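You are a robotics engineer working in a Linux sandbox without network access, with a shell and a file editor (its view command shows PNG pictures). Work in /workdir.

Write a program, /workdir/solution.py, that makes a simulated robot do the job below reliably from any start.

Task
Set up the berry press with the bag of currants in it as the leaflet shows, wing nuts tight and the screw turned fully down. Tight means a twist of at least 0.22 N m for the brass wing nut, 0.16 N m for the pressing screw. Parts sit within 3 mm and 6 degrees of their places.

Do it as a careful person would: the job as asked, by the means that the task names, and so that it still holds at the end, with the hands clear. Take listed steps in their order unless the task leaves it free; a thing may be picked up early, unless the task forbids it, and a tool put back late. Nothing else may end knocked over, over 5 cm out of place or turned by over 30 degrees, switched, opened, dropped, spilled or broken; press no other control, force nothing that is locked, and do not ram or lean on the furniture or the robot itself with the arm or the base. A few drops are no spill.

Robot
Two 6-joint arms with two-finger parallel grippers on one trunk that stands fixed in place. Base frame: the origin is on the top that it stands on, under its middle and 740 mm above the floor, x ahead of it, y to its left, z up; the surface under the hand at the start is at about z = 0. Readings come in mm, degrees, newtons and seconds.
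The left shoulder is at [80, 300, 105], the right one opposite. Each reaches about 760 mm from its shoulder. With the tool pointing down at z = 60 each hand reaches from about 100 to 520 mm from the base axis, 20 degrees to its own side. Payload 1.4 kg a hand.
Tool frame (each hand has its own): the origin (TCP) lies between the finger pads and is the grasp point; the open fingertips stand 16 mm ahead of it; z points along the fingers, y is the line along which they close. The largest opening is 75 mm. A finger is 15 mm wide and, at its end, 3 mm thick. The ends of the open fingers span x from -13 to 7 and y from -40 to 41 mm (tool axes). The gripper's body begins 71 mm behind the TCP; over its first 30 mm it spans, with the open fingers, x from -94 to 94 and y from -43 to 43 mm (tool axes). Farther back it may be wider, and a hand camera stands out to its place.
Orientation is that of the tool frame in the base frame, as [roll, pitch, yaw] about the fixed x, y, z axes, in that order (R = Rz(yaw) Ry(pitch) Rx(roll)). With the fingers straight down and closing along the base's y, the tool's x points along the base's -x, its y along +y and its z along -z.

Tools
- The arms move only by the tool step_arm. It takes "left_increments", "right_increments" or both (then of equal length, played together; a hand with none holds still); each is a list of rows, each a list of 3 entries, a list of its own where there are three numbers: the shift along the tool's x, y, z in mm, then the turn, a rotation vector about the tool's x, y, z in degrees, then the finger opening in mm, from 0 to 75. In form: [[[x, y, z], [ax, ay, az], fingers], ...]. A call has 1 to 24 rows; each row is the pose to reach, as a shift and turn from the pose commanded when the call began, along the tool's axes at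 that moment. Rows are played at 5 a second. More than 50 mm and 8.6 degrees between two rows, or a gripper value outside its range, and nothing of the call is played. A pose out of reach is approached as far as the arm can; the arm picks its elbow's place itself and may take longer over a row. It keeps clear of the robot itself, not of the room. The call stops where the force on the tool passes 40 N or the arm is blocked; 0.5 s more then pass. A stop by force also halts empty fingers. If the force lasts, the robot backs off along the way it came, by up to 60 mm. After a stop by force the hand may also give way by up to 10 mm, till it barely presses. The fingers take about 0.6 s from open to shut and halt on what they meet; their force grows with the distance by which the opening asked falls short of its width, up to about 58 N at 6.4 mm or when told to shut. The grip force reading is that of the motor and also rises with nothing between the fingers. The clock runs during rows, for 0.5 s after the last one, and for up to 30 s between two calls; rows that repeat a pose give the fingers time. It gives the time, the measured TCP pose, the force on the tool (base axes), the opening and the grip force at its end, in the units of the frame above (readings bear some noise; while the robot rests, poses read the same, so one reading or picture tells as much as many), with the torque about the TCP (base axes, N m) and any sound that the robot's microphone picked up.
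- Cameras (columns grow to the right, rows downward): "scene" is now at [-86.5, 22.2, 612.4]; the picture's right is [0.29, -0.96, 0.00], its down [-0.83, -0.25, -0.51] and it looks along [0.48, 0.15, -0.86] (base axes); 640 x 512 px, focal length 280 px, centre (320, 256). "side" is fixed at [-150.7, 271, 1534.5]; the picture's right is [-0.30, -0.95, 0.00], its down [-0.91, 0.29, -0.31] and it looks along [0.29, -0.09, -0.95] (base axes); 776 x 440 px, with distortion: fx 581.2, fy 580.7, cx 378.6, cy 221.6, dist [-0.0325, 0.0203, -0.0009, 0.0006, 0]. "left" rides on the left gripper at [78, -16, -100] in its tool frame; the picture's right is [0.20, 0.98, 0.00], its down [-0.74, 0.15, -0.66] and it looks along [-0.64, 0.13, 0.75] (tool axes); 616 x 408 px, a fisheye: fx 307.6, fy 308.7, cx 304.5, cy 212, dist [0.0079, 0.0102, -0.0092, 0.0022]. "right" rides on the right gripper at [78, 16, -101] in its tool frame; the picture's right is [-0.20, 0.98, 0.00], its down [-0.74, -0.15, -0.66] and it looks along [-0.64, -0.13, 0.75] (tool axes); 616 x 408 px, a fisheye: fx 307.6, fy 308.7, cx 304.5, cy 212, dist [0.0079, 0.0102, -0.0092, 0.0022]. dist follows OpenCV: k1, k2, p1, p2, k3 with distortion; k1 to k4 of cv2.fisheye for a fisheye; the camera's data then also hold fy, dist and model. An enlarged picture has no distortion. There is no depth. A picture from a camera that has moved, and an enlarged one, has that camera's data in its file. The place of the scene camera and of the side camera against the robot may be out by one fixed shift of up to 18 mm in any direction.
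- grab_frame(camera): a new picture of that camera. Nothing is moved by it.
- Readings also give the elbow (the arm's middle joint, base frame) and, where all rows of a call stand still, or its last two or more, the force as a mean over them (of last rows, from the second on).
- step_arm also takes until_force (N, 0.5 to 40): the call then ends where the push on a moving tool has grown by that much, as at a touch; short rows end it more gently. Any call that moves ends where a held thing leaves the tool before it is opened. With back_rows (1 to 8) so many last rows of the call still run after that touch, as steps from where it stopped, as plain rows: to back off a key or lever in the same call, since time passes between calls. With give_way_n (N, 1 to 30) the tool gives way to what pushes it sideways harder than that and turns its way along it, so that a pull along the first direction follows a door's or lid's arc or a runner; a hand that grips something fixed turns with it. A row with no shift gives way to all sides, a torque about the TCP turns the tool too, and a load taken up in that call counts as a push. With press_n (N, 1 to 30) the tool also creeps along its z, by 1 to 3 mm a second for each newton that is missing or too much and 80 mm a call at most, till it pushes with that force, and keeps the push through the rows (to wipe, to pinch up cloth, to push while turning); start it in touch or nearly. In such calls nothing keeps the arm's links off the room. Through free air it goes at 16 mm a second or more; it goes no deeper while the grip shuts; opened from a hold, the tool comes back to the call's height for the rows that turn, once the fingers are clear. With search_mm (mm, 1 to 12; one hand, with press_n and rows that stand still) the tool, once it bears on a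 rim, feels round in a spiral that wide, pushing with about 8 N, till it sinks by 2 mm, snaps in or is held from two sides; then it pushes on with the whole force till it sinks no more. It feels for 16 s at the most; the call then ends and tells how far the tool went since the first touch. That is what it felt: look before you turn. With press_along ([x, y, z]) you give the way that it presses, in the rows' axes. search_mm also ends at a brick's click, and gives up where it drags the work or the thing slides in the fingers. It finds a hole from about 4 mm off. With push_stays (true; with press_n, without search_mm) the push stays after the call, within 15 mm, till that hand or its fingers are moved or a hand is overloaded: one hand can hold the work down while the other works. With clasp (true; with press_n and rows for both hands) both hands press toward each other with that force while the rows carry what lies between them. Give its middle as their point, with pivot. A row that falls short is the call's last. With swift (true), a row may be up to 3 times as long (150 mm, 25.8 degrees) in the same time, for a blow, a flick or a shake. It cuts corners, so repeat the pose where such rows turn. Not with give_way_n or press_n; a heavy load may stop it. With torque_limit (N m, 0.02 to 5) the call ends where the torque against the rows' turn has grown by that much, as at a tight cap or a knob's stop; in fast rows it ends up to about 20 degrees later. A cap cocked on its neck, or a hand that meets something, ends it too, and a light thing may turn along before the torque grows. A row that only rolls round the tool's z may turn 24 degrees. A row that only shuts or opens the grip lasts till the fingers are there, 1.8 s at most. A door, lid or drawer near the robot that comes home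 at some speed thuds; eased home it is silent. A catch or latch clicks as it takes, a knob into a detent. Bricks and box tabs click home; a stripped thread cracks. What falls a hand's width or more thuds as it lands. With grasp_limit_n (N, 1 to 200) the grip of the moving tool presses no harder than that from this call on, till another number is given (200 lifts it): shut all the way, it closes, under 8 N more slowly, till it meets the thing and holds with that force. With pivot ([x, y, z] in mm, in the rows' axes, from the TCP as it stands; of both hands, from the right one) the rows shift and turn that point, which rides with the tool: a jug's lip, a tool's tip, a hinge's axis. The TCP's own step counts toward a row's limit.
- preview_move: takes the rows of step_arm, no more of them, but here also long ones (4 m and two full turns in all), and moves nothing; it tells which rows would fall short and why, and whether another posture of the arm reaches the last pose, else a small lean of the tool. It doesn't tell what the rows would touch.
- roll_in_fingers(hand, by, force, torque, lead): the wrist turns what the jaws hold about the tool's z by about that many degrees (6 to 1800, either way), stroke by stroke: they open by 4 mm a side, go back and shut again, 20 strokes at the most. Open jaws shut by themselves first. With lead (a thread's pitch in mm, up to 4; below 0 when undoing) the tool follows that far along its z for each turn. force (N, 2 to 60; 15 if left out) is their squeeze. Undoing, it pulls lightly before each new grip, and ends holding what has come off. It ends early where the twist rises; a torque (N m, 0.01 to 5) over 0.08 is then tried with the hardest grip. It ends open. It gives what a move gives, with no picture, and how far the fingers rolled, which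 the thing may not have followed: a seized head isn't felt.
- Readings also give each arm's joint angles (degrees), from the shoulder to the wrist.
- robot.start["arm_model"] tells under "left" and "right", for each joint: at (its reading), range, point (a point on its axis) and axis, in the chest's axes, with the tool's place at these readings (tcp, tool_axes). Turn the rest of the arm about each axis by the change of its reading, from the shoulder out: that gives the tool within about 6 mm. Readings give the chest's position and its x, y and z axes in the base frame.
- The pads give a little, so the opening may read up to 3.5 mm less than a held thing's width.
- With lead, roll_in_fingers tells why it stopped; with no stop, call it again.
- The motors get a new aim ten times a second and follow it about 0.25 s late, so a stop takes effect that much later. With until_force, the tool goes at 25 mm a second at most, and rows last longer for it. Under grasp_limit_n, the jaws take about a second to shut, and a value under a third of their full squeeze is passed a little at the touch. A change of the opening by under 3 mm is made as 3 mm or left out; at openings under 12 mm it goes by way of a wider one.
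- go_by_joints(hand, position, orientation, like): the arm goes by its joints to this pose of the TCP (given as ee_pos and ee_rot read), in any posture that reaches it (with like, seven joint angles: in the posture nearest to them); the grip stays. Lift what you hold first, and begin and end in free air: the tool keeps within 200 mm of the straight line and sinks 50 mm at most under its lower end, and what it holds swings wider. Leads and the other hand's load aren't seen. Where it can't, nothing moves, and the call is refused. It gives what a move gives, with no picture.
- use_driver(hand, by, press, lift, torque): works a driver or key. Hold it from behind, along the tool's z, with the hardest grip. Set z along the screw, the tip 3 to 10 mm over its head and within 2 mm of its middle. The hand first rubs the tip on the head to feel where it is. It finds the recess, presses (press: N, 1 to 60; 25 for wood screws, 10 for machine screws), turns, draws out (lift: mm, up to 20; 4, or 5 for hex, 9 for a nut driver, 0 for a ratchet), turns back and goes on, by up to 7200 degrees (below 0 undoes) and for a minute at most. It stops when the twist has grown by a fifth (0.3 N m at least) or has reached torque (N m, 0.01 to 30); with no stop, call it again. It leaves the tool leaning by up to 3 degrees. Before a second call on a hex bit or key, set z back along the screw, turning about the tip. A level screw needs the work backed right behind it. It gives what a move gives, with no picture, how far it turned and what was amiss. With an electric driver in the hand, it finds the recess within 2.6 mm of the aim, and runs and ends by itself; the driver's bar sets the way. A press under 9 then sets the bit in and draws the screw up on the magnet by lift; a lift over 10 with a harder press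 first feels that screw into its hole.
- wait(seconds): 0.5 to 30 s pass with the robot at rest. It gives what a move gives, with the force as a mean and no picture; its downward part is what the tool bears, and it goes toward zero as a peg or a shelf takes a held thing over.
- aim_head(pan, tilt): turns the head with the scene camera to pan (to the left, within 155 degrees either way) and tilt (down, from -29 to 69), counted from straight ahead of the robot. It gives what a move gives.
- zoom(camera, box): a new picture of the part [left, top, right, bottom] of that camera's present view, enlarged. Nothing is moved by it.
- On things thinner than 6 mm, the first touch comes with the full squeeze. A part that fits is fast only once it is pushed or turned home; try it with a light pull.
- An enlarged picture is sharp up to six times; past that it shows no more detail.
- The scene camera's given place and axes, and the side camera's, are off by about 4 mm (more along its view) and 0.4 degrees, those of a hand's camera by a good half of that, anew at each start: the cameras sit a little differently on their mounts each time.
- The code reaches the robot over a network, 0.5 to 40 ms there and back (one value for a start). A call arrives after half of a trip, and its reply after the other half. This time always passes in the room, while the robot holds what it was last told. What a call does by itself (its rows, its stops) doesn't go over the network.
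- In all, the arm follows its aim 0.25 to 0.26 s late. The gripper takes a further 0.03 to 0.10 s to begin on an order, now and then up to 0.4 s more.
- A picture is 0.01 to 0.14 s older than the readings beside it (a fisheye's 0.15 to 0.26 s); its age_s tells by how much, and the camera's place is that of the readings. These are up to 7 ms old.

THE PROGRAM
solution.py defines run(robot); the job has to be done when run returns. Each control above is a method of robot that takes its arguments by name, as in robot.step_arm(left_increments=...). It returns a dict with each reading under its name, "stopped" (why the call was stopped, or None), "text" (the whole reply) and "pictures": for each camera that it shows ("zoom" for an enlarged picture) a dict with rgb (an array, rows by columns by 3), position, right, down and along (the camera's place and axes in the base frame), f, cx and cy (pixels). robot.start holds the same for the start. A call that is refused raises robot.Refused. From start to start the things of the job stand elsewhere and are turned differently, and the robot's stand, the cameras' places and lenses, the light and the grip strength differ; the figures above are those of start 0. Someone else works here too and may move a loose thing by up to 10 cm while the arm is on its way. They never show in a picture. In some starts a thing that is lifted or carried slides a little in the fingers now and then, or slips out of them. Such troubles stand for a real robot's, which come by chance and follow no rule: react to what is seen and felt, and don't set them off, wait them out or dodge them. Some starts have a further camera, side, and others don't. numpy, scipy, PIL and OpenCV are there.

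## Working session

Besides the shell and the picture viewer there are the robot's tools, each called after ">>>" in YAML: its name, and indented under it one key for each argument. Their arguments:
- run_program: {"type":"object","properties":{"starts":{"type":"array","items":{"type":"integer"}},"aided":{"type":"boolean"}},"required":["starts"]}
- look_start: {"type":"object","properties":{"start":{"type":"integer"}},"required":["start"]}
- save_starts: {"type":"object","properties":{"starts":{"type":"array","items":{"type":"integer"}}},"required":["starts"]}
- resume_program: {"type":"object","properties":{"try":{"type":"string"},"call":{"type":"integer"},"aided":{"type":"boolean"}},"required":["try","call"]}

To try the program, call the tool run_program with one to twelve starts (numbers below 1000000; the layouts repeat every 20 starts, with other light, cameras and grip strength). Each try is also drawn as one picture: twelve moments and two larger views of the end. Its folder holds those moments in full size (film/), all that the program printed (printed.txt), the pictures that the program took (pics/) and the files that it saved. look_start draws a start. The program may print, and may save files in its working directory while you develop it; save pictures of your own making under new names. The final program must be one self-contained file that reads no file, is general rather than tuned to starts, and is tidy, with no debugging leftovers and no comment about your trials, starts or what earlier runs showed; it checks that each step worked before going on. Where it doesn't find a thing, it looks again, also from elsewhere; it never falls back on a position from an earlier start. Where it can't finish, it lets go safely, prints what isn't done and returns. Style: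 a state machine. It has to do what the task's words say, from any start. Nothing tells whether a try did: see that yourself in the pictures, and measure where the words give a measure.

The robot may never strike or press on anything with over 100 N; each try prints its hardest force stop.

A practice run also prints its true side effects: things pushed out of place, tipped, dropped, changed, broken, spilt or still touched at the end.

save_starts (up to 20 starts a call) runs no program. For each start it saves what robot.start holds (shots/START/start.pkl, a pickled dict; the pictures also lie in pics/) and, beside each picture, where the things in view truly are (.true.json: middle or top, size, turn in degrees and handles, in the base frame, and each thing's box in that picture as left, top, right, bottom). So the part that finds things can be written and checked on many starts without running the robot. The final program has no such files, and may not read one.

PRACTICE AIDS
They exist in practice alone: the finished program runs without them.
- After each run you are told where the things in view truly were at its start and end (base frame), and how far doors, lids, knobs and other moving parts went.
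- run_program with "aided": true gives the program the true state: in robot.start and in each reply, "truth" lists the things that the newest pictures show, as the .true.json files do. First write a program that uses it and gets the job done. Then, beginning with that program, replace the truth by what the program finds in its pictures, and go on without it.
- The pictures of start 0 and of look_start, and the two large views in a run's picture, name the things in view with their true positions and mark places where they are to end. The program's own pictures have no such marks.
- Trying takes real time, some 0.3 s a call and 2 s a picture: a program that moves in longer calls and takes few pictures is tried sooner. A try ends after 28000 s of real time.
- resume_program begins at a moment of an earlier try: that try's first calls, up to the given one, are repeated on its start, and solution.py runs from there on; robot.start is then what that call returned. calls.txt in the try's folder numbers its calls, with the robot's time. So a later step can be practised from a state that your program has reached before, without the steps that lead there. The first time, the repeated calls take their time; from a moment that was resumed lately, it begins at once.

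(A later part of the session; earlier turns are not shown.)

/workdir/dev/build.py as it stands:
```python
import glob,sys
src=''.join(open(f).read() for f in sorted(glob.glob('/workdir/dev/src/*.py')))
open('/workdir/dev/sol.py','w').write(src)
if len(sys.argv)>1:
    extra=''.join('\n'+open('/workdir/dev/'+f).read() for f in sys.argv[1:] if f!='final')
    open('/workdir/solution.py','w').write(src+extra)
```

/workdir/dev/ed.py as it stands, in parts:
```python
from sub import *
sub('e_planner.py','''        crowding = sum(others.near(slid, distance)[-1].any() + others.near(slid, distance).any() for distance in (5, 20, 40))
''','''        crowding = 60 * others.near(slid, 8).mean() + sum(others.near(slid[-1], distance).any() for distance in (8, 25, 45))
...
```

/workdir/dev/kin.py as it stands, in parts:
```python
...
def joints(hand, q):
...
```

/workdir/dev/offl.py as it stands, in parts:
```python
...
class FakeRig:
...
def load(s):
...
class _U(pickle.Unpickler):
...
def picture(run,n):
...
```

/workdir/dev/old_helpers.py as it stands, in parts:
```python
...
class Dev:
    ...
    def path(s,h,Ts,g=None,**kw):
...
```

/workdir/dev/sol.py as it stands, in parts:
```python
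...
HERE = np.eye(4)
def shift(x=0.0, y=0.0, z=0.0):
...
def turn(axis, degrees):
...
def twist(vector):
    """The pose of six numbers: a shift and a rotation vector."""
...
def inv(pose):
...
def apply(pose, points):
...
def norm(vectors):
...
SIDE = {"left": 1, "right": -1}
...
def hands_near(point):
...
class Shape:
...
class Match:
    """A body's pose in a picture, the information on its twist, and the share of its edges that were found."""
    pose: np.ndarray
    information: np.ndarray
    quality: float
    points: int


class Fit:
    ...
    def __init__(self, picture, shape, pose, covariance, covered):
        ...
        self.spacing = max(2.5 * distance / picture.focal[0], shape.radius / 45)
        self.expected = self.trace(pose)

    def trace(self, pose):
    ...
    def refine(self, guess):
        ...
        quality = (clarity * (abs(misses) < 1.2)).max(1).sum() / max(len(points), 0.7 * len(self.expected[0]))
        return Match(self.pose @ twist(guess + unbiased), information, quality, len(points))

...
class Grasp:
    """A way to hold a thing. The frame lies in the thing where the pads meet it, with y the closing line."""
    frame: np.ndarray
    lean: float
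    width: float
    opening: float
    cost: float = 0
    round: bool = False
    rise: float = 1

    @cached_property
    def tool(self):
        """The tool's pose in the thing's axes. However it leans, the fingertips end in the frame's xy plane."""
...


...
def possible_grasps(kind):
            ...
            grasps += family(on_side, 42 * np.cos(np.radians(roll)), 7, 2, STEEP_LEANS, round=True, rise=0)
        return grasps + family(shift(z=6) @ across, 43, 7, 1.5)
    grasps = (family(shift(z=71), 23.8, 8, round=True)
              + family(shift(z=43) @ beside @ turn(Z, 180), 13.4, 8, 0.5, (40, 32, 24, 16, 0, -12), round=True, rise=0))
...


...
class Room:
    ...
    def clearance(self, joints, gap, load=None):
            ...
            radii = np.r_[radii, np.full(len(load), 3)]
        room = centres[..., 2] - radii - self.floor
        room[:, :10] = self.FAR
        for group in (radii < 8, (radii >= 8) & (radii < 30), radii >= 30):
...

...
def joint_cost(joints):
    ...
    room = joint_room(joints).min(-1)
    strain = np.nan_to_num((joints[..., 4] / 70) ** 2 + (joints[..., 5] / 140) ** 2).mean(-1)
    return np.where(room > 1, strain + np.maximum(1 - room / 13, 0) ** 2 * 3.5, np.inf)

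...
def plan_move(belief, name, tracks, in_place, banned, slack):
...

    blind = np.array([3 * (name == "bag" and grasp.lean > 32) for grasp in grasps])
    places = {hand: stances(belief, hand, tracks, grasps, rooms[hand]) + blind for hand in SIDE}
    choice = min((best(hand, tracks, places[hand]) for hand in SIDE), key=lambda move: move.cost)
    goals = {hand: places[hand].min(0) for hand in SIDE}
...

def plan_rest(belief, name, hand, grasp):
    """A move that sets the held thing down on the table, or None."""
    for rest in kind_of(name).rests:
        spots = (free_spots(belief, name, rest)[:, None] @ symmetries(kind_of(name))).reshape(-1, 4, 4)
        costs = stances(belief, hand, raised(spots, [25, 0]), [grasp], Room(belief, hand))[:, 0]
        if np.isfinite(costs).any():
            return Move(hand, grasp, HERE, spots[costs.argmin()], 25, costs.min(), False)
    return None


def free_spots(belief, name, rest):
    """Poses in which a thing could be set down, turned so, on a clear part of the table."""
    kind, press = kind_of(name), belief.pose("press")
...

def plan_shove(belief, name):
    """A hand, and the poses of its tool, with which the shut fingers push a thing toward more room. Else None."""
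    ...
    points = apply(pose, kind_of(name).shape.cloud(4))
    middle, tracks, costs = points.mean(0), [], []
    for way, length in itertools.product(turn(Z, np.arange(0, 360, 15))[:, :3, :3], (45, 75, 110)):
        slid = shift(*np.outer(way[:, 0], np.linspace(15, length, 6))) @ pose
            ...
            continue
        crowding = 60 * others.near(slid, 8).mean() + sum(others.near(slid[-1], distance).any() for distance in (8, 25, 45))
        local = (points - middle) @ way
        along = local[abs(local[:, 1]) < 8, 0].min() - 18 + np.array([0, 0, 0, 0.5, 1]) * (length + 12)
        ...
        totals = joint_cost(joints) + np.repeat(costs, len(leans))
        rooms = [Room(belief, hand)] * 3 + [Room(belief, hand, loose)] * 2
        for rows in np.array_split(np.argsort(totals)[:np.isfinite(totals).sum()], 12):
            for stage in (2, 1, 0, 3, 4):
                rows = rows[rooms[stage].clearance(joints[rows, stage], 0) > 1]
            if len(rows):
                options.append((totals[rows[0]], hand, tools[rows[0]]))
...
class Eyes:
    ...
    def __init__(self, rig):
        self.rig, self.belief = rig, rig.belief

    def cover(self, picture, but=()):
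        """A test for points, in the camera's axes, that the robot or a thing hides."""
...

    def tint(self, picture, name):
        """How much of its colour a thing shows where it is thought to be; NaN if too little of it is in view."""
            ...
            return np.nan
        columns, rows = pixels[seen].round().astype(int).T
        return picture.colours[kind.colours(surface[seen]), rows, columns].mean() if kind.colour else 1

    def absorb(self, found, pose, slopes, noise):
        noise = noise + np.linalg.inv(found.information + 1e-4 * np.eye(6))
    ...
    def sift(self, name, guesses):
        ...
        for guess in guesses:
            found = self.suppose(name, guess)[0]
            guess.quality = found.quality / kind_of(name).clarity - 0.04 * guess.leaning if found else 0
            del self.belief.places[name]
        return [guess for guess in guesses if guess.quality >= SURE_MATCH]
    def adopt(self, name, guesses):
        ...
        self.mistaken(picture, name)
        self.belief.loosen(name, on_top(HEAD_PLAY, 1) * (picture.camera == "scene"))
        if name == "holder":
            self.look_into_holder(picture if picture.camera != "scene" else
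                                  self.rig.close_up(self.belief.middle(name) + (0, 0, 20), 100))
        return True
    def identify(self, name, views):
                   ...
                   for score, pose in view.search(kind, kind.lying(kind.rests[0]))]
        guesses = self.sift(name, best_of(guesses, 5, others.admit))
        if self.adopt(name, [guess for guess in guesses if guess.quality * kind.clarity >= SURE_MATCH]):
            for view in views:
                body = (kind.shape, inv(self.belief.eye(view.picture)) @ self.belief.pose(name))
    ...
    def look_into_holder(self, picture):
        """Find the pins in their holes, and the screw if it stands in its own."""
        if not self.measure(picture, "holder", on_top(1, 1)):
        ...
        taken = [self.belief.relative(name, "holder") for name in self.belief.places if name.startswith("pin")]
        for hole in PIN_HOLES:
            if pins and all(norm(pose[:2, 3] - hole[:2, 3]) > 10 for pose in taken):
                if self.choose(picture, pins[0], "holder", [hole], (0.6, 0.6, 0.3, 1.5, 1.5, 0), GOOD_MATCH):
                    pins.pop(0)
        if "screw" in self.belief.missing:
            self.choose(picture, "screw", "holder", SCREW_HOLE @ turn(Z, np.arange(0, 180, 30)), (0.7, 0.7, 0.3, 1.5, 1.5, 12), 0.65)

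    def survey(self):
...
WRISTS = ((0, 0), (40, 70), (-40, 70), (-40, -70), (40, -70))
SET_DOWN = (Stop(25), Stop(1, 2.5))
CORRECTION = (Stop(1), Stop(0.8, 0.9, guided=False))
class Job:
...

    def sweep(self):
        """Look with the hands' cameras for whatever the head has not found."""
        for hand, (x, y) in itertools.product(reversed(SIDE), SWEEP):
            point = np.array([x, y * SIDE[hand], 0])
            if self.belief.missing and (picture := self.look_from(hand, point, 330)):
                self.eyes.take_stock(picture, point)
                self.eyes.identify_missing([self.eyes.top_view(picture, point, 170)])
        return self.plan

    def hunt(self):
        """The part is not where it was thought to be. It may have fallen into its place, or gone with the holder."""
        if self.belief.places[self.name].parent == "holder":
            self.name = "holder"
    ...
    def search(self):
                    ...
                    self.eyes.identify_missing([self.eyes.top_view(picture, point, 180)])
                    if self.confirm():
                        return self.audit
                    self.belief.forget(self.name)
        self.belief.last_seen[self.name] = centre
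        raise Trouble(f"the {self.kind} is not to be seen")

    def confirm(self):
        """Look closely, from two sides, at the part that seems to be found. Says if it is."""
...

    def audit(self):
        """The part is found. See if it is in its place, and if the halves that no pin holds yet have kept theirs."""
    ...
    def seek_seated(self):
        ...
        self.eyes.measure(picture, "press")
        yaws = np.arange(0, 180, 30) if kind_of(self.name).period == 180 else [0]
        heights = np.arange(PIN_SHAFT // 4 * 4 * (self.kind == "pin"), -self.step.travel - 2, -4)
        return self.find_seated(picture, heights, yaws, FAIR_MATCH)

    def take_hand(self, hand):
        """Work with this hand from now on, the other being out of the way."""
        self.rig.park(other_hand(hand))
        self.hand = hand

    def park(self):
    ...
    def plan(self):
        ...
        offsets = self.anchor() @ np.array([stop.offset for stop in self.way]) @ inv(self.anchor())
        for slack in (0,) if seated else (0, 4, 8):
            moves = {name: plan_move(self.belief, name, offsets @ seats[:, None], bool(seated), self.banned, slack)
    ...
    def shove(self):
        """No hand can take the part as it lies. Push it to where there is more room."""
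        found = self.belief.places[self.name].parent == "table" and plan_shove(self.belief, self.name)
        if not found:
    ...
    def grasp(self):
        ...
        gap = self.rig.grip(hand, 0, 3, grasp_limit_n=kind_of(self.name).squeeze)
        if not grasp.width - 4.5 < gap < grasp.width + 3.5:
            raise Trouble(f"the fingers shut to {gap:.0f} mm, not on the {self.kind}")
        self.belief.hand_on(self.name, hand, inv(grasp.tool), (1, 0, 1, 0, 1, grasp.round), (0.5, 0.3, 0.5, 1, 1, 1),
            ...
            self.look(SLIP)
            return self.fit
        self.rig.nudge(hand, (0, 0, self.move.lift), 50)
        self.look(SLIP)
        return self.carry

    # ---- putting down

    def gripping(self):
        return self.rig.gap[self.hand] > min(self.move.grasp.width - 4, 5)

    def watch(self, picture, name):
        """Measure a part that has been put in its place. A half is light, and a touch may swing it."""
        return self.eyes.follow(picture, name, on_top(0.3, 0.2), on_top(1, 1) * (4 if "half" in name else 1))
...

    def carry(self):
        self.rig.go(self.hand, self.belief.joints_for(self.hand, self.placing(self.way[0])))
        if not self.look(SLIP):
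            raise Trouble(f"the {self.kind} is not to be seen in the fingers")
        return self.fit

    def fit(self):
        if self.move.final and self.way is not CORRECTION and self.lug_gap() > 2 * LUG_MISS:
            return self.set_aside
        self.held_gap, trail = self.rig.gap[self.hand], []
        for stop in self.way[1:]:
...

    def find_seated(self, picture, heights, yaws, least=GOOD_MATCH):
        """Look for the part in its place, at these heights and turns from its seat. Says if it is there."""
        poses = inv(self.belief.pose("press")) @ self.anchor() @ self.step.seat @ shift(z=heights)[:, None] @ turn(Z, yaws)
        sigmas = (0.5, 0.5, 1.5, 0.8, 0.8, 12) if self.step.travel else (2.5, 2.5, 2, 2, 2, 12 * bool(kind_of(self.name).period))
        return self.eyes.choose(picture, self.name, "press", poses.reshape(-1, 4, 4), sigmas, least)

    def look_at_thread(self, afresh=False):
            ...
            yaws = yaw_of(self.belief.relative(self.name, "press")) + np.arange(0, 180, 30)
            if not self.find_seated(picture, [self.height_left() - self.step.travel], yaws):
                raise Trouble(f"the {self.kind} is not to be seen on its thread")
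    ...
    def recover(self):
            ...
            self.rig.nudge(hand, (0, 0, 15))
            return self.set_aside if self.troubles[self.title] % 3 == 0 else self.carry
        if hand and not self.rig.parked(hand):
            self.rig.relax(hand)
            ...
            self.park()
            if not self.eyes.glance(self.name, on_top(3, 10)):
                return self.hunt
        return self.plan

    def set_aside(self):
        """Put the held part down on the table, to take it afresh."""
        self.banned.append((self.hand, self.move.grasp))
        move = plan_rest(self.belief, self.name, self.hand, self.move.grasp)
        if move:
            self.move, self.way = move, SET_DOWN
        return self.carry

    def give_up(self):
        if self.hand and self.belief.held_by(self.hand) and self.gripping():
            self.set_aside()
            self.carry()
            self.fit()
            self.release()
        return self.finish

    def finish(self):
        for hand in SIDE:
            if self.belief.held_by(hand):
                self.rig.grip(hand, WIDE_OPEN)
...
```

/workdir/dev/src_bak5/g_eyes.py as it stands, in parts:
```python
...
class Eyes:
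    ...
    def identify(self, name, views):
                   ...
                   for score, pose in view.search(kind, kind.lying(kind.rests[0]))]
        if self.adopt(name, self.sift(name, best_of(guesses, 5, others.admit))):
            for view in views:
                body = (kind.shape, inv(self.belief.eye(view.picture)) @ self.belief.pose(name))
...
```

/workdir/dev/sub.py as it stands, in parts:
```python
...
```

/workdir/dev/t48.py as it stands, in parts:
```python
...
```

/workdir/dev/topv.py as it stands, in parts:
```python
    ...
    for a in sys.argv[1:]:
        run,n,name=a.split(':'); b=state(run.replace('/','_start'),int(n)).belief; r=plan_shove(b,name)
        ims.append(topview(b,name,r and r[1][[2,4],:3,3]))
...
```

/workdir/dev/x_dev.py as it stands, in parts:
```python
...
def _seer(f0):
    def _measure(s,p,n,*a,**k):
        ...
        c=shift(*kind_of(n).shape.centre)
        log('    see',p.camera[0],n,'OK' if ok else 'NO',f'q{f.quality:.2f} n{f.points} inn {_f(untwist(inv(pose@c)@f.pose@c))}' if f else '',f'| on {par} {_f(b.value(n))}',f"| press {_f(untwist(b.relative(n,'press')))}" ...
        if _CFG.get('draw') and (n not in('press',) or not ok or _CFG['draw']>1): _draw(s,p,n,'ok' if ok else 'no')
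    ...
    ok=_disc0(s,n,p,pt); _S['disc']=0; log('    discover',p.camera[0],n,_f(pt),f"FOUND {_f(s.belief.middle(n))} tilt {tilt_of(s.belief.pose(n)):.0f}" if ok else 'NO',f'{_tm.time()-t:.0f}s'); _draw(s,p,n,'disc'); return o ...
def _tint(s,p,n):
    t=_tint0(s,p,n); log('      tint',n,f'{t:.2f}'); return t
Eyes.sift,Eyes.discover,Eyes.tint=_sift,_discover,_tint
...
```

```bash
cd /workdir/dev; cat > ed1.py <<'E'
from sub import *
sub('c_vision','''    """A body's pose in a picture, the information on its twist, and the share of its edges that were found."""
    pose: np.ndarray
    information: np.ndarray
    quality: float
    points: int
''','''    """A body's pose in a picture, the information on its twist, and the shares of its edges found and in view."""
    pose: np.ndarray
    information: np.ndarray
    quality: float
    in_view: float
''')
sub('c_vision','''        return Match(self.pose @ twist(guess + unbiased), information, quality, len(points))''',
'''        return Match(self.pose @ twist(guess + unbiased), information, quality, len(points) / self.edge_count)''')
sub('c_vision','''        self.expected = self.trace(pose)
''','''        self.edge_count = max(len(outline(shape, pose, self.spacing)[0]), 1)
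        self.expected = self.trace(pose)
''')
between('g_eyes','    def tint(self, picture, name):','    def absorb(','''    def tint(self, picture, name, pose=None):
        """How much a thing shows of the weakest of its colours; NaN if too little of it is in view."""
        kind = kind_of(name)
        pose = inv(self.belief.eye(picture)) @ self.belief.pose(name) if pose is None else pose
        surface = kind.shape.cloud(kind.shape.radius / 16)
        points, colours = apply(pose, surface), kind.colours(surface)
        pixels = picture.project(points)
        seen = picture.shows(pixels) & ~self.cover(picture, [name])(points) & ~hidden(points, [(kind.shape, pose)])
        shares = [picture.colours[colour, *pixels[seen & (colours == colour)].round().astype(int).T[::-1]]
                  for colour in np.unique(colours)]
        return min((share.mean() for share in shares if len(share) >= 12), default=np.nan) if kind.colour else 1

    def credit(self, picture, name, found):
        """How well a fit bears a thing out: by its edges, by how much of it is in view, and by its colours."""
        if found is None or self.tint(picture, name, found.pose) < LEAST_TINT:
            return 0
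        return found.quality / kind_of(name).clarity - 0.3 * max(0.6 - found.in_view, 0)

''')
sub('g_eyes','''            found = self.suppose(name, guess)[0]
            guess.quality = found.quality / kind_of(name).clarity - 0.04 * guess.leaning if found else 0
''','''            guess.quality = self.credit(guess.picture, name, self.suppose(name, guess)[0]) - 0.04 * guess.leaning
''')
sub('g_eyes','''        guesses = self.sift(name, best_of(guesses, 5, others.admit))
        if self.adopt(name, [guess for guess in guesses if guess.quality * kind.clarity >= SURE_MATCH]):
''','''        if self.adopt(name, self.sift(name, best_of(guesses, 5, others.admit))):
''')
E
python3 ed1.py; python3 --version; sed -i 's/n{f.points}/v{f.in_view:.2f}/' x_dev.py; python3 - <<'E'
import re
s=open('/workdir/dev/x_dev.py').read()
s=s.replace('''def _tint(s,p,n):
    t=_tint0(s,p,n); log('      tint',n,f'{t:.2f}'); return t''','''def _tint(s,p,n,pose=None):
    t=_tint0(s,p,n,pose)
    if pose is None or not _sys._getframe(2).f_code.co_name=='sift': log('      tint',n,f'{t:.2f}')
    return t''')
open('/workdir/dev/x_dev.py','w').write(s)
E
python3 build.py x_dev.py; cat > t52.py <<'E'
from offl import *
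from offl import _U
import sys
# replay discover, and list the adopted guess with its share and tints
for f in sorted(glob.glob('/workdir/runs/03[5-8]*/kp/d*.pkl')):
    run=f.split('/')[-3]; n=int(os.path.basename(f)[1:5])
    b,gap,p,name,pt=_U(open(f,'rb')).load()
    if name.split()[0] not in sys.argv[1:]: continue
    old=[l for l in open(f'/workdir/runs/{run}/log.txt') if l.startswith(f'[{n} ') and 'discover' in l]
    if not old or 'FOUND' not in old[0]: continue
    r=FakeRig(b); r.gap=gap; e=Eyes(r); ok=e.discover(name,p,pt)
    o=old[0].split('FOUND')[1].split()
    if ok:
        m=e.match(p,name)[0]; print(run[1:3],run[-2:],n,p.camera[0],name,'old',*o[:3],'new',b.middle(name).round(),f'q{m.quality:.2f} v{m.in_view:.2f} t{e.tint(p,name):.2f} c{e.credit(p,name,m):.2f}')
    else: print(run[1:3],run[-2:],n,p.camera[0],name,'old',*o[:3],'NO')
E
export OMP_NUM_THREADS=1; time python3 t52.py pin screw nut 2>&1 | tail -70
```

```text
Python 3.13.15
35 45 279 s pin 2 old 218.6 -403.0 32.0 NO
Traceback (most recent call last):
  File "/workdir/dev/t52.py", line 14, in <module>
    m=e.match(p,name)[0]; print(run[1:3],run[-2:],n,p.camera[0],name,'old',*o[:3],'new',b.middle(name).round(),f'q{m.quality:.2f} v{m.in_view:.2f} t{e.tint(p,name):.2f} c{e.credit(p,name,m):.2f}')
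                                                                                                                                    ^^^^^^^^^
AttributeError: 'Match' object has no attribute 'in_view'Traceback (most recent call last):
  File "/workdir/dev/ed1.py", line 2, in <module>
    sub('c_vision','''    """A body's pose in a picture, the information on its twist, and the share of its edges that were found."""
    ~~~^^^^^^^^^^^^^^^^^^^^^^^^^^^^^^^^^^^^^^^^^^^^^^^^^^^^^^^^^^^^^^^^^^^^^^^^^^^^^^^^^^^^^^^^^^^^^^^^^^^^^^^^^^^^^^^^^^^^^^^^^^^^^^
        pose: np.ndarray
        ^^^^^^^^^^^^^^^^
    ...<7 lines>...
        in_view: float
        ^^^^^^^^^^^^^^
    ''')
    ^^^^
  File "/workdir/dev/sub.py", line 2, in sub
    s=open('/workdir/dev/src/'+f).read(); assert s.count(a)>=1,(f,a); open('/workdir/dev/src/'+f,'w').write(s.replace(a,b) if cnt==0 else s.replace(a,b,cnt))
      ~~~~^^^^^^^^^^^^^^^^^^^^^^^
FileNotFoundError: [Errno 2] No such file or directory: '/workdir/dev/src/c_vision'

real	0m2.220s
user	0m2.086s
sys	0m0.125s
```

```bash
cd /workdir/dev; cat > sub.py <<'E'
def _p(f): return '/workdir/dev/src/'+f+('' if f.endswith('.py') else '.py')
def sub(f,a,b,cnt=0):
    s=open(_p(f)).read(); assert s.count(a)>=1,(f,a); open(_p(f),'w').write(s.replace(a,b) if cnt==0 else s.replace(a,b,cnt))
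def between(f,a,b,new):
    s=open(_p(f)).read(); i=s.index(a); j=s.index(b,i+1); open(_p(f),'w').write(s[:i]+new+s[j:])
E
python3 - <<'E'
s=open('/workdir/dev/ed1.py').read()
s=s.replace('''        shares = [picture.colours[colour, *pixels[seen & (colours == colour)].round().astype(int).T[::-1]]
                  for colour in np.unique(colours)]
        return min((share.mean() for share in shares if len(share) >= 12), default=np.nan) if kind.colour else 1
''','''        columns, rows = pixels[seen].round().astype(int).T
        shares = [picture.colours[colour, rows, columns][colours[seen] == colour] for colour in np.unique(colours)]
        return min((share.mean() for share in shares if len(share) >= 12), default=np.nan) if kind.colour else 1
''')
open('/workdir/dev/ed1.py','w').write(s)
E
python3 ed1.py; python3 build.py x_dev.py; export OMP_NUM_THREADS=1; time python3 t52.py pin screw nut 2>&1 | tail -70
```

```text
35 45 279 s pin 2 old 218.6 -403.0 32.0 NO
35 47 345 s pin 2 old 131.1 -259.2 6.1 new [ 133. -261.    3.] q0.82 v1.00 t0.58 c0.82
35 47 359 s pin 2 old 352.9 -440.9 44.3 NO
35 47 405 r pin 2 old 352.9 -447.4 41.1 NO
35 47 435 r pin 2 old 538.2 -378.3 18.6 NO
35 47 444 s pin 2 old 361.3 -450.7 33.8 NO
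35 49 266 l pin 2 old 525.9 129.5 6.1 NO
35 49 275 s pin 2 old 470.2 136.0 43.1 new [467. 188.   6.] q0.96 v0.15 tnan c0.83
35 49 290 l pin 2 old 527.1 113.2 31.0 NO
35 49 304 l pin 2 old 525.3 100.4 28.5 NO
35 49 321 l pin 2 old 529.4 107.6 38.0 NO
Traceback (most recent call last):
  File "/workdir/dev/t52.py", line 14, in <module>
    m=e.match(p,name)[0]; print(run[1:3],run[-2:],n,p.camera[0],name,'old',*o[:3],'new',b.middle(name).round(),f'q{m.quality:.2f} v{m.in_view:.2f} t{e.tint(p,name):.2f} c{e.credit(p,name,m):.2f}')
                                                                                                                   ^^^^^^^^^
AttributeError: 'NoneType' object has no attribute 'quality'
real	0m11.131s
user	0m10.650s
sys	0m0.288s
```

```bash
cd /workdir/dev; export OMP_NUM_THREADS=1; sed -i "s/m=e.match(p,name)\[0\]; print/m=e.match(p,name)[0] or Match(inv(b.eye(p))@b.pose(name),0,0,0); print/; s/03\[5-8\]/03[6-8]/" t52.py; time python3 t52.py pin screw nut 2>&1 | tail -70
```

```text
36 67 872 r screw old 94.6 -609.4 4.8 new [  95. -609.    5.] q0.60 v0.98 t0.57 c0.71
38 50 231 r pin 1 old 474.6 -130.1 3.5 new [ 475. -130.    3.] q0.84 v0.99 t0.53 c0.84
38 50 427 r nut 1 old 273.5 -140.6 10.5 new [ 274. -141.   11.] q0.81 v1.00 t0.57 c0.81
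38 50 464 r nut 1 old 263.0 -106.4 8.8 new [ 263. -106.    9.] q0.69 v1.01 t0.64 c0.69
38 50 478 r nut 1 old 233.9 -54.5 10.8 new [234. -54.  11.] q0.67 v0.97 t0.65 c0.67
38 50 506 r nut 1 old 235.1 -51.1 8.8 new [235. -51.   9.] q0.58 v0.95 t0.62 c0.58
38 50 524 r nut 1 old 229.3 -56.7 14.3 new [229. -57.  14.] q0.62 v0.99 t0.67 c0.62
38 50 539 r nut 1 old 239.1 -51.2 9.1 new [239. -51.   9.] q0.61 v0.87 t0.45 c0.61
38 50 554 r nut 1 old 235.3 -51.1 8.8 new [235. -51.   9.] q0.56 v0.95 t0.62 c0.56
38 50 572 r nut 1 old 235.0 -51.6 8.8 new [235. -52.   9.] q0.60 v0.96 t0.61 c0.60
38 50 590 r nut 1 old 228.1 -54.5 13.3 new [228. -55.  13.] q0.62 v1.00 t0.57 c0.62
38 50 608 r nut 1 old 228.4 -59.4 16.2 new [228. -59.  16.] q0.67 v0.95 t0.65 c0.67
38 50 636 r nut 1 old 233.0 -53.9 12.2 new [233. -54.  12.] q0.69 v0.96 t0.57 c0.69
38 50 686 r nut 1 old 232.0 -53.6 12.6 new [232. -54.  13.] q0.65 v0.95 t0.59 c0.65
38 50 715 r nut 1 old 235.7 -50.5 8.8 new [236. -51.   9.] q0.64 v0.95 t0.57 c0.64
38 51 375 s pin 2 old 447.5 -361.7 6.1 new [ 254. -362.   37.] q0.88 v0.70 t0.21 c0.00
38 51 403 r pin 2 old 482.3 -270.2 6.1 NO
38 51 411 s pin 2 old 472.9 -383.3 6.1 NO
38 51 421 r pin 2 old 471.6 -396.8 6.1 NO
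38 51 430 r pin 2 old 471.5 -398.5 6.1 NO
38 51 439 r pin 2 old 476.5 -270.7 6.9 NO
38 51 447 s pin 2 old 472.7 -380.5 6.1 NO
38 51 457 r pin 2 old 462.5 -281.2 18.8 NO
38 51 465 s pin 2 old 473.0 -369.4 6.1 NO
38 51 497 r pin 2 old 483.1 -302.4 6.1 NO
38 51 505 s pin 2 old 479.6 -400.4 6.1 NO
38 51 514 r pin 2 old 478.4 -396.8 6.1 new [ 489. -301.   -0.] q0.00 v0.00 tnan c-0.18
38 51 523 r pin 2 old 488.4 -300.1 0.9 new [ 488. -300.    1.] q0.00 v0.00 tnan c-0.18
38 51 531 s pin 2 old 483.9 -304.1 6.1 NO
38 51 557 r pin 2 old 489.1 -306.0 14.0 NO
38 51 565 s pin 2 old 322.2 -103.0 127.0 NO
38 51 575 r pin 2 old 499.3 -312.2 6.1 NO
38 51 584 r pin 2 old 498.9 -304.9 6.1 NO
38 51 593 r pin 2 old 486.8 -305.9 19.6 NO
38 51 601 s pin 2 old 325.1 -108.8 143.0 NO
38 51 611 r pin 2 old 543.7 -259.5 8.9 NO
38 51 619 r pin 2 old 549.6 -146.9 6.2 new [ 550. -147.    6.] q0.31 v0.19 t0.00 c0.00
38 51 631 l pin 2 old 479.1 -433.7 6.1 new [ 474. -421.   18.] q0.88 v0.41 t0.39 c0.83
38 52 240 s pin 1 old 204.8 -428.8 6.1 new [ 205. -429.    6.] q0.69 v1.00 t0.65 c0.69
38 52 408 s pin 1 old 204.0 -433.3 3.9 new [ 204. -433.    4.] q0.77 v1.00 t0.65 c0.77
38 52 828 r nut 2 old 464.7 -86.1 14.4 new [465. -86.  14.] q0.68 v0.97 t0.72 c0.68
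38 52 864 s screw old 327.2 90.6 84.6 new [327.  91.  85.] q0.67 v0.21 t0.39 c0.67
38 53 266 r pin 1 old 314.0 -183.7 17.9 NO
38 53 275 s pin 1 old 286.9 -380.5 6.1 new [ 287. -380.    6.] q0.69 v0.88 t0.63 c0.69
38 53 542 r nut 1 old 583.6 -52.4 10.5 new [584. -52.  11.] q0.69 v0.99 t0.60 c0.69
38 53 598 s nut 1 old 564.2 -26.1 8.8 new [564. -26.   9.] q0.71 v1.00 t0.60 c0.71
38 53 616 l nut 1 old 488.9 60.0 8.8 new [489.  60.   9.] q0.64 v0.99 t0.62 c0.64
38 54 627 s nut 1 old 142.6 -147.1 9.2 new [ 143. -147.    9.] q0.84 v1.03 t0.60 c0.84
38 54 703 r screw old 236.1 -46.2 1.8 new [236. -46.   2.] q0.59 v0.99 t0.65 c0.69
38 55 207 r pin 1 old 317.4 -304.5 3.3 new [ 317. -305.    3.] q0.84 v0.97 t0.42 c0.84
38 55 274 s pin 1 old 199.1 -157.8 6.1 new [ 199. -158.    6.] q0.76 v1.00 t0.41 c0.76
38 55 440 r nut 1 old 503.5 -367.1 18.0 new [ 504. -367.   18.] q0.81 v1.00 t0.44 c0.81
38 55 505 r nut 1 old 216.0 -21.1 10.5 new [216. -21.  11.] q0.74 v1.00 t0.52 c0.74
real	0m57.416s
user	0m56.164s
sys	0m0.955s
```

```bash
cd /workdir/dev; cat > ed2.py <<'E'
from sub import *
sub('g_eyes','''        if found is None or self.tint(picture, name, found.pose) < LEAST_TINT:
            return 0
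        return found.quality / kind_of(name).clarity - 0.3 * max(0.6 - found.in_view, 0)
''','''        if found and self.tint(picture, name, found.pose) > LEAST_TINT:
            return found.quality / kind_of(name).clarity - 0.6 * max(0.6 - found.in_view, 0)
        return 0
''')
sub('g_eyes','''        self.rig, self.belief = rig, rig.belief
''','''        self.rig, self.belief = rig, rig.belief
        self.doubtful = set()
''')
sub('g_eyes','''        self.belief.loosen(name, on_top(HEAD_PLAY, 1) * (picture.camera == "scene"))
''','''        self.belief.loosen(name, on_top(HEAD_PLAY, 1) * (picture.camera == "scene"))
        if guess.quality < CONVINCING and name in PARTS:
            self.doubtful.add(name)
''')
between('g_eyes','''        for hole in PIN_HOLES:''','''        if "screw" in self.belief.missing''','''        for hole in PIN_HOLES:
            if pins and all(norm(pose[:2, 3] - hole[:2, 3]) > 10 for pose in taken):
                jammed = hole @ shift(z=np.arange(0, 36, 7))
                if (self.choose(picture, pins[0], "holder", [hole], (0.6, 0.6, 0.3, 1.5, 1.5, 0))
                        or self.choose(picture, pins[0], "holder", jammed, (1.2, 1.2, 2.5, 3, 3, 0), GOOD_MATCH)):
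                    pins.pop(0)
''')
sub('g_eyes','''"""Find the pins in their holes, and the screw if it stands in its own."""''','''"""Find the pins in their holes, all the way down or not, and the screw if it stands in its own."""''')

# job
between('i_job','    def sweep(self):','    def hunt(self):','''    def sweep(self):
        """Make sure with the hands' cameras of what the head has seen poorly, and look for what it has not found."""
        for name in sorted(self.eyes.doubtful & self.belief.places.keys()):
            self.confirm(name, False)
        for hand, (x, y) in itertools.product(reversed(SIDE), SWEEP):
            point = np.array([x, y * SIDE[hand], 0])
            if self.belief.missing and (picture := self.look_from(hand, point, 330)):
                self.eyes.take_stock(picture, point)
                self.eyes.identify_missing([self.eyes.top_view(picture, point, 170)])
        return self.plan

''')
sub('i_job','''                    if self.confirm():
                        return self.audit
                    self.belief.forget(self.name)
''','''                    if self.confirm(self.name, self.belief.places[self.name].parent == "table" and self.name in PARTS):
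                        return self.audit
''')
between('i_job','    def confirm(self):','    def audit(self):','''    def confirm(self, name, fallen):
        """Look closely, from two sides, at a thing that seems to be found. Says if it is there; else it is forgotten."""
        doubt, seen = LEANING if fallen else on_top(2, 3) * (self.belief.places[name].parent == "table"), []
        for hand, wrist in itertools.product(hands_near(self.belief.middle(name)), (WRISTS[2], WRISTS[4], WRISTS[0])):
            if sum(seen) < 2 and len(seen) < 3 and (picture := self.look_from(hand, self.belief.middle(name), 250, wrist)):
                self.eyes.follow(picture, name, None, doubt / 3 if any(seen) else doubt)
                self.eyes.mistaken(picture, name, fallen)
                seen.append(self.eyes.credit(picture, name, self.eyes.match(picture, name)[0]) > GOOD_MATCH)
        if sum(seen) < np.clip(len(seen), 1, 2) or not Surroundings(self.belief, name).support(self.belief.pose(name), 8):
            self.belief.forget(name)
        return name in self.belief.places

''')
between('i_job','        yaws = np.arange(0, 180, 30) if kind_of','    def take_hand','''        yaws = np.arange(0, 180, 30) if kind_of(self.name).period == 180 else [0]
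        heights = np.arange(PIN_SHAFT // 4 * 4 * (self.kind == "pin"), -self.step.travel - 2, -4)
        offsets = list((shift(z=heights)[:, None] @ turn(Z, yaws)).reshape(-1, 4, 4))
        if self.kind in ("bag", "disc"):
            offsets += [kind_of(self.name).lying(turn(Z, way) @ turn(X, tilt) @ turn(Z, -way))
                        for way in range(0, 360, 45) for tilt in (9, 18, 27)]
        return self.find_seated(picture, np.array(offsets), FAIR_MATCH)

''')
sub('i_job','''    def find_seated(self, picture, heights, yaws, least=GOOD_MATCH):
        """Look for the part in its place, at these heights and turns from its seat. Says if it is there."""
        poses = inv(self.belief.pose("press")) @ self.anchor() @ self.step.seat @ shift(z=heights)[:, None] @ turn(Z, yaws)
        sigmas = (0.5, 0.5, 1.5, 0.8, 0.8, 12) if self.step.travel else (2.5, 2.5, 2, 2, 2, 12 * bool(kind_of(self.name).period))
        return self.eyes.choose(picture, self.name, "press", poses.reshape(-1, 4, 4), sigmas, least)
''','''    def find_seated(self, picture, offsets, least=GOOD_MATCH):
        """Look for the part in its place, at these offsets from its seat. Says if it is there."""
        poses = inv(self.belief.pose("press")) @ self.anchor() @ self.step.seat @ offsets
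        sigmas = (0.5, 0.5, 1.5, 0.8, 0.8) if self.step.travel else (2.5, 2.5, 2, 3, 3)
        return self.eyes.choose(picture, self.name, "press", poses, (*sigmas, 12 * bool(kind_of(self.name).period)), least)
''')
sub('i_job','''self.find_seated(picture, [self.height_left() - self.step.travel], yaws)''','''self.find_seated(picture, shift(z=self.height_left() - self.step.travel) @ turn(Z, yaws))''')
sub('i_job','''for slack in (0,) if seated else (0, 4, 8):''','''for slack in (0,) if seated else (0, 4, 8)[:3 - self.troubles[step.title] % 3]:''')
sub('i_job','''plan_shove(self.belief, self.name)''','''plan_shove(self.belief, self.name, self.attempts[self.title])''')
# setting down
sub('i_job','SET_DOWN = (Stop(25), Stop(1, 2.5))','SET_DOWN = (Stop(25),)')
sub('i_job','''        return self.fit

    def fit(self):
        if self.move.final and self.way is not CORRECTION and self.lug_gap() > 2 * LUG_MISS:
''','''        return self.fit

    def set_down(self):
        """Lower the held part on to the table, or as near to it as the hand gets."""
        height = apply(self.belief.pose(self.name), kind_of(self.name).shape.corners)[:, 2].min()
        self.rig.nudge(self.hand, (0, 0, -height), 25, until_force=HINDRANCE)
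        self.look(SLIP / 3)
        return self.release

    def fit(self):
        if self.way is not CORRECTION and self.lug_gap() > 2 * LUG_MISS:
''')
between('i_job','    def carry(self):','    def set_down','''    def carry(self):
        self.rig.go(self.hand, self.belief.joints_for(self.hand, self.placing(self.way[0])))
        seen = self.look(SLIP)
        if not self.move.final:
            return self.set_down
        if not seen:
            raise Trouble(f"the {self.kind} is not to be seen in the fingers")
        return self.fit

''')
sub('i_job','''            return self.set_aside if self.troubles[self.title] % 3 == 0 else self.carry
''','''            firm = self.move.final and self.move.grasp.rise and abs(self.rig.gap[hand] - self.move.grasp.width) < 5
            return self.carry if firm and self.troubles[self.title] % 3 else self.set_aside
''')
sub('i_job','''            if not self.eyes.glance(self.name, on_top(3, 10)):
''','''            if self.troubles[self.title] % 2 == 0 or not self.eyes.glance(self.name, on_top(3, 10)):
''')
between('i_job','    def set_aside(self):','    def finish(self):','''    def set_aside(self):
        """Put the held part down on the table, to take it afresh."""
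        grasp = self.move.grasp
        self.banned.append((self.hand, grasp))
        frame = self.belief.relative(self.hand, self.name) @ inv(grasp.tool) @ grasp.frame
        move = plan_rest(self.belief, self.name, self.hand, replace(grasp, frame=frame))
        if move:
            self.move, self.way = replace(move, grasp=grasp), SET_DOWN
        return self.carry

    def give_up(self):
        if self.hand and self.belief.held_by(self.hand) and self.gripping():
            self.set_aside()
            if self.carry() == self.set_down:
                self.set_down()
                self.release()
        return self.finish

''')
# planner
sub('e_planner','''    strain = np.nan_to_num((joints[..., 4] / 70) ** 2 + (joints[..., 5] / 140) ** 2).mean(-1)
''','''    backward = np.maximum(abs(joints[..., 0]) - 90, 0)
    strain = np.nan_to_num((backward / 15) ** 2 + (joints[..., 4] / 70) ** 2 + (joints[..., 5] / 140) ** 2).mean(-1)
''')
sub('e_planner','''        room = centres[..., 2] - radii - self.floor
''','''        room = centres[..., 2] - radii - np.clip(radii - 12, 0, 7) - self.floor
''')
between('e_planner','def plan_rest(','def free_spots','''def plan_rest(belief, name, hand, grasp):
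    """A move that sets the held thing down on the table, if need be just as it hangs in the fingers. Else None."""
    hanging = Grasp(HERE, 16, 0, 0).tool @ inv(grasp.tool)
    for rest in (*kind_of(name).rests, shift(*-hanging[:3, 3]) @ hanging):
        spots = (free_spots(belief, name, rest)[:, None] @ symmetries(kind_of(name))).reshape(-1, 4, 4)
        costs = stances(belief, hand, raised(spots, [25, 0]), [grasp], Room(belief, hand))[:, 0]
        if np.isfinite(costs).any():
            return Move(hand, grasp, HERE, spots[costs.argmin()], 25, costs.min(), False)
    return None


''')
sub('e_planner','''def plan_shove(belief, name):''','''def plan_shove(belief, name, attempt):''')
sub('e_planner','''        crowding = 60 * others.near(slid, 8).mean() + sum(others.near(slid[-1], distance).any() for distance in (8, 25, 45))
''','''        crowding = 60 * others.near(slid, 8).mean() + 8 * others.near(slid, 25).mean() + random.uniform(0, 2)
        crowding += sum(others.near(slid[-1], distance).any() for distance in (8, 25, 45))
''')
sub('e_planner','''    middle, tracks, costs = points.mean(0), [], []
''','''    middle, tracks, costs, random = points.mean(0), [], [], np.random.default_rng(attempt)
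''')
sub('e_planner','''        rooms = [Room(belief, hand)] * 3 + [Room(belief, hand, loose)] * 2
        for rows in np.array_split(np.argsort(totals)[:np.isfinite(totals).sum()], 12):
            for stage in (2, 1, 0, 3, 4):
                rows = rows[rooms[stage].clearance(joints[rows, stage], 0) > 1]
''','''        whole, firm = Room(belief, hand), Room(belief, hand, loose)
        for rows in np.array_split(np.argsort(totals)[:np.isfinite(totals).sum()], 24):
            for room, leg, count in ((whole, [2, 2], 1), (whole, [2, 0], 3), (firm, [2, 3], 6), (firm, [3, 4], 4)):
                rows = rows[room.along(joints[rows][:, leg], count, 0, None) > 1] if len(rows) else rows
''')
E
python3 ed2.py && python3 build.py x_dev.py; sed -i 's/plan_shove(b,name)/plan_shove(b,name,1)/' t48.py topv.py; export OMP_NUM_THREADS=1; python3 t48.py '038/50:456:nut 1' '038/50:469:nut 1' '038/50:494:nut 1' '038/50:529:nut 1' '038/53:604:nut 1'; python3 topv.py '038/50:456:nut 1' '038/50:469:nut 1' '038/50:494:nut 1'
```

```text
038/50:456:nut 1 [ 274.01 -141.07   10.5 ] 2.0
right [[ 281.12 -170.2    23.03]
 [ 266.37 -115.14   23.03]] [ 0.3  -0.17 -0.94]
route True
038/50:469:nut 1 [ 262.67 -105.98    8.76] 1.5
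038/50:494:nut 1 [236.05 -50.53   7.11] 1.6
038/50:529:nut 1 [230.34 -50.05   6.32] 2.0
038/53:604:nut 1 [565.69 -27.24   8.76] 0.5
right [[569.25 -64.75  23.34]
 [546.73  19.29  23.34]] [ 0.25  0.43 -0.87]
route True
```

View /workdir/m.png

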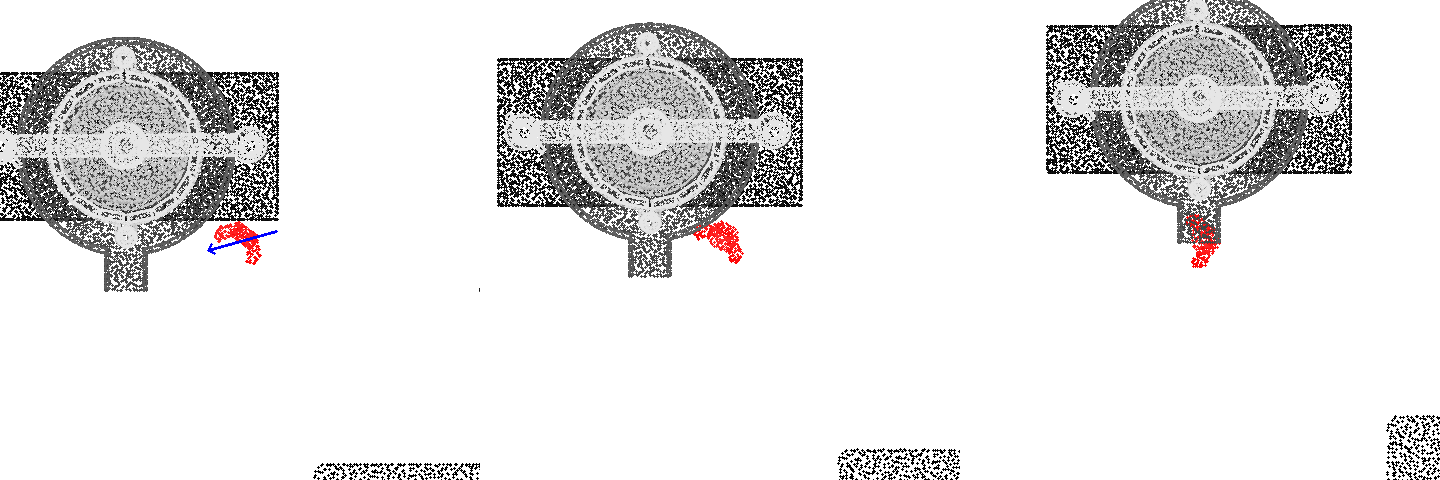

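```bash
cd /workdir/dev; cat > ed3.py <<'E'
from sub import *
sub('e_planner','''    """A way to hold a thing. The frame lies in the thing where the pads meet it, with y the closing line."""
''','''    """A way to hold a thing. The frame lies in the thing where the pads meet it, with y the closing line.

    In a rough grasp the thing may turn as the fingers shut: it only serves to move it into the open.
    """
''')
sub('e_planner','''    rise: float = 1

''','''    rise: float = 1
    rough: bool = False

''')
sub('e_planner','''        return grasps + family(shift(z=6) @ across, 43, 7, 1.5)
''','''        for rest, way in itertools.product(turn(X, [90, 130]), turn(Z, [*range(-60, 61, 30), *range(120, 241, 30)])):
            frame = inv(KINDS["nut"].lying(rest)) @ way @ shift(z=2.5)
            points = apply(inv(frame), KINDS["nut"].shape.cloud(2))
            span = points[abs(points[:, 0]) < 11, 1]
            frame = frame @ shift(y=(span.min() + span.max()) / 2)
            grasps += family(frame, np.ptp(span), 6, 6, (-16, 8, 32), rough=True)
        return grasps + family(shift(z=6) @ across, 43, 7, 1.5)
''')
sub('e_planner','''    blind = np.array([3 * (name == "bag" and grasp.lean > 32) for grasp in grasps])
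    places = {hand: stances(belief, hand, tracks, grasps, rooms[hand]) + blind for hand in SIDE}
''','''    unfit = np.array([np.inf if grasp.rough else 3 * (name == "bag" and grasp.lean > 32) for grasp in grasps])
    places = {hand: stances(belief, hand, tracks, grasps, rooms[hand]) + unfit for hand in SIDE}
''')
sub('i_job','''        if not grasp.width - 4.5 < gap < grasp.width + 3.5:
''','''        if not (self.gripping() if grasp.rough else grasp.width - 4.5 < gap < grasp.width + 3.5):
''')
E
python3 ed3.py && python3 build.py x_dev.py; cat t35.py; export OMP_NUM_THREADS=1; python3 t35.py '038/50:456:nut 1' '038/50:469:nut 1' '038/50:494:nut 1' '038/50:529:nut 1' '038/53:604:nut 1' '038/53:620:nut 1' '038/55:467:nut 1' '038/55:509:nut 1'
```

```text
from t5 import *
import sys
def chain(j,name):
    b=j.belief; txt=''; j.take_hand=lambda h:None; j.troubles.clear(); b.joints={h:park_joints(h) for h in SIDE}
    for it in range(5):
        try: j.plan()
        except Trouble: txt+='NONE'; break
        m=j.move; h=m.hand; txt+=f"{h[0]}{m.grasp.lean}w{m.grasp.width:.0f}({m.cost:.0f})"
        if Room(b,h).route(b.joints_for(h,j.grasping(HOVER)),m.grasp.opening) is None: txt+='[NOPICK]'
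        b.joints[h]=b.joints_for(h,shift(z=m.lift)@j.grasping())
        r=Room(b,h,[j.name]).route(b.joints_for(h,j.target(j.way[0])@m.grasp.tool),m.grasp.width,apply(inv(m.grasp.tool),kind_of(name).shape.cloud(7)))
        txt+='[NOWAY]' if r is None else f"^{max(b.frames(h,q)[-1][2,3] for p in r for q in p):.0f}"
        b.joints[h]=park_joints(h)
        if m.final: break
        b.put(j.name,'table',m.seat,np.zeros(6)); txt+=f'>{tilt_of(m.seat):.0f}>'
    return txt
if __name__=='__main__':
  for a in sys.argv[1:]:
    run,n,name=a.split(':'); j=state(run.replace('/','_start'),int(n)); t0=time.time()
    if name=='grid' and j.belief.pose(name)[2,2]<0: p=j.belief.places[name]; p.remainder=p.remainder@shift(z=16)@turn(X,180)
    print(a,chain(j,name),round(time.time()-t0))
038/50:456:nut 1 r32w21(3)^234 1
038/50:469:nut 1 r32w31(14)^80>90>r-16w39(3)^224 8
038/50:494:nut 1 r-16w39(12)^102>90>r-16w39(3)^224 6
038/50:529:nut 1 r32w39(14)^93>90>l-16w39(4)^226 9
038/53:604:nut 1 r32w39(19)^241>130>r16w42(11)^43>90>l32w42(6)^229 14
038/53:620:nut 1 l-16w39(10)^250>90>l-16w39(3)^226 5
038/55:467:nut 1 r24w21(3)^234 0
038/55:509:nut 1 r-16w39(3)^227 1
```

```bash
cd /workdir/runs; for f in 03[3-8]*/log.txt; do awk -v f=${f%/*} '/== approach/{if(s)print s; s=""; if($0~/nut/ && $0~/w(39|42)/ && $0~/final True/){s=f" "$1" "$(NF-9)" "$(NF-7)" "$(NF-6)" :"}} s&&/Trouble/{s=s" T("$5" "$6" "$7" "$8")"} s&&/== check/{s=s" CHECK"} s&&/== prepare_nut/{print s" PREP"; s=""} END{if(s)print s}' $f | cut -c1-200; done
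```

```text
038_start53 [573 right 32 w39.46709007300815 : T(the right arm was)
038_start55 [488 right 32 w39.46709007300815 : T(the fingers shut to)
038_start55 [509 right -16 w39.46709007300815 : T(the nut does not) T(the nut does not) T(the nut does not) T(the nut does not) T(the nut does not) T(the nut does not) T(the nut does not) T(the nut do
```

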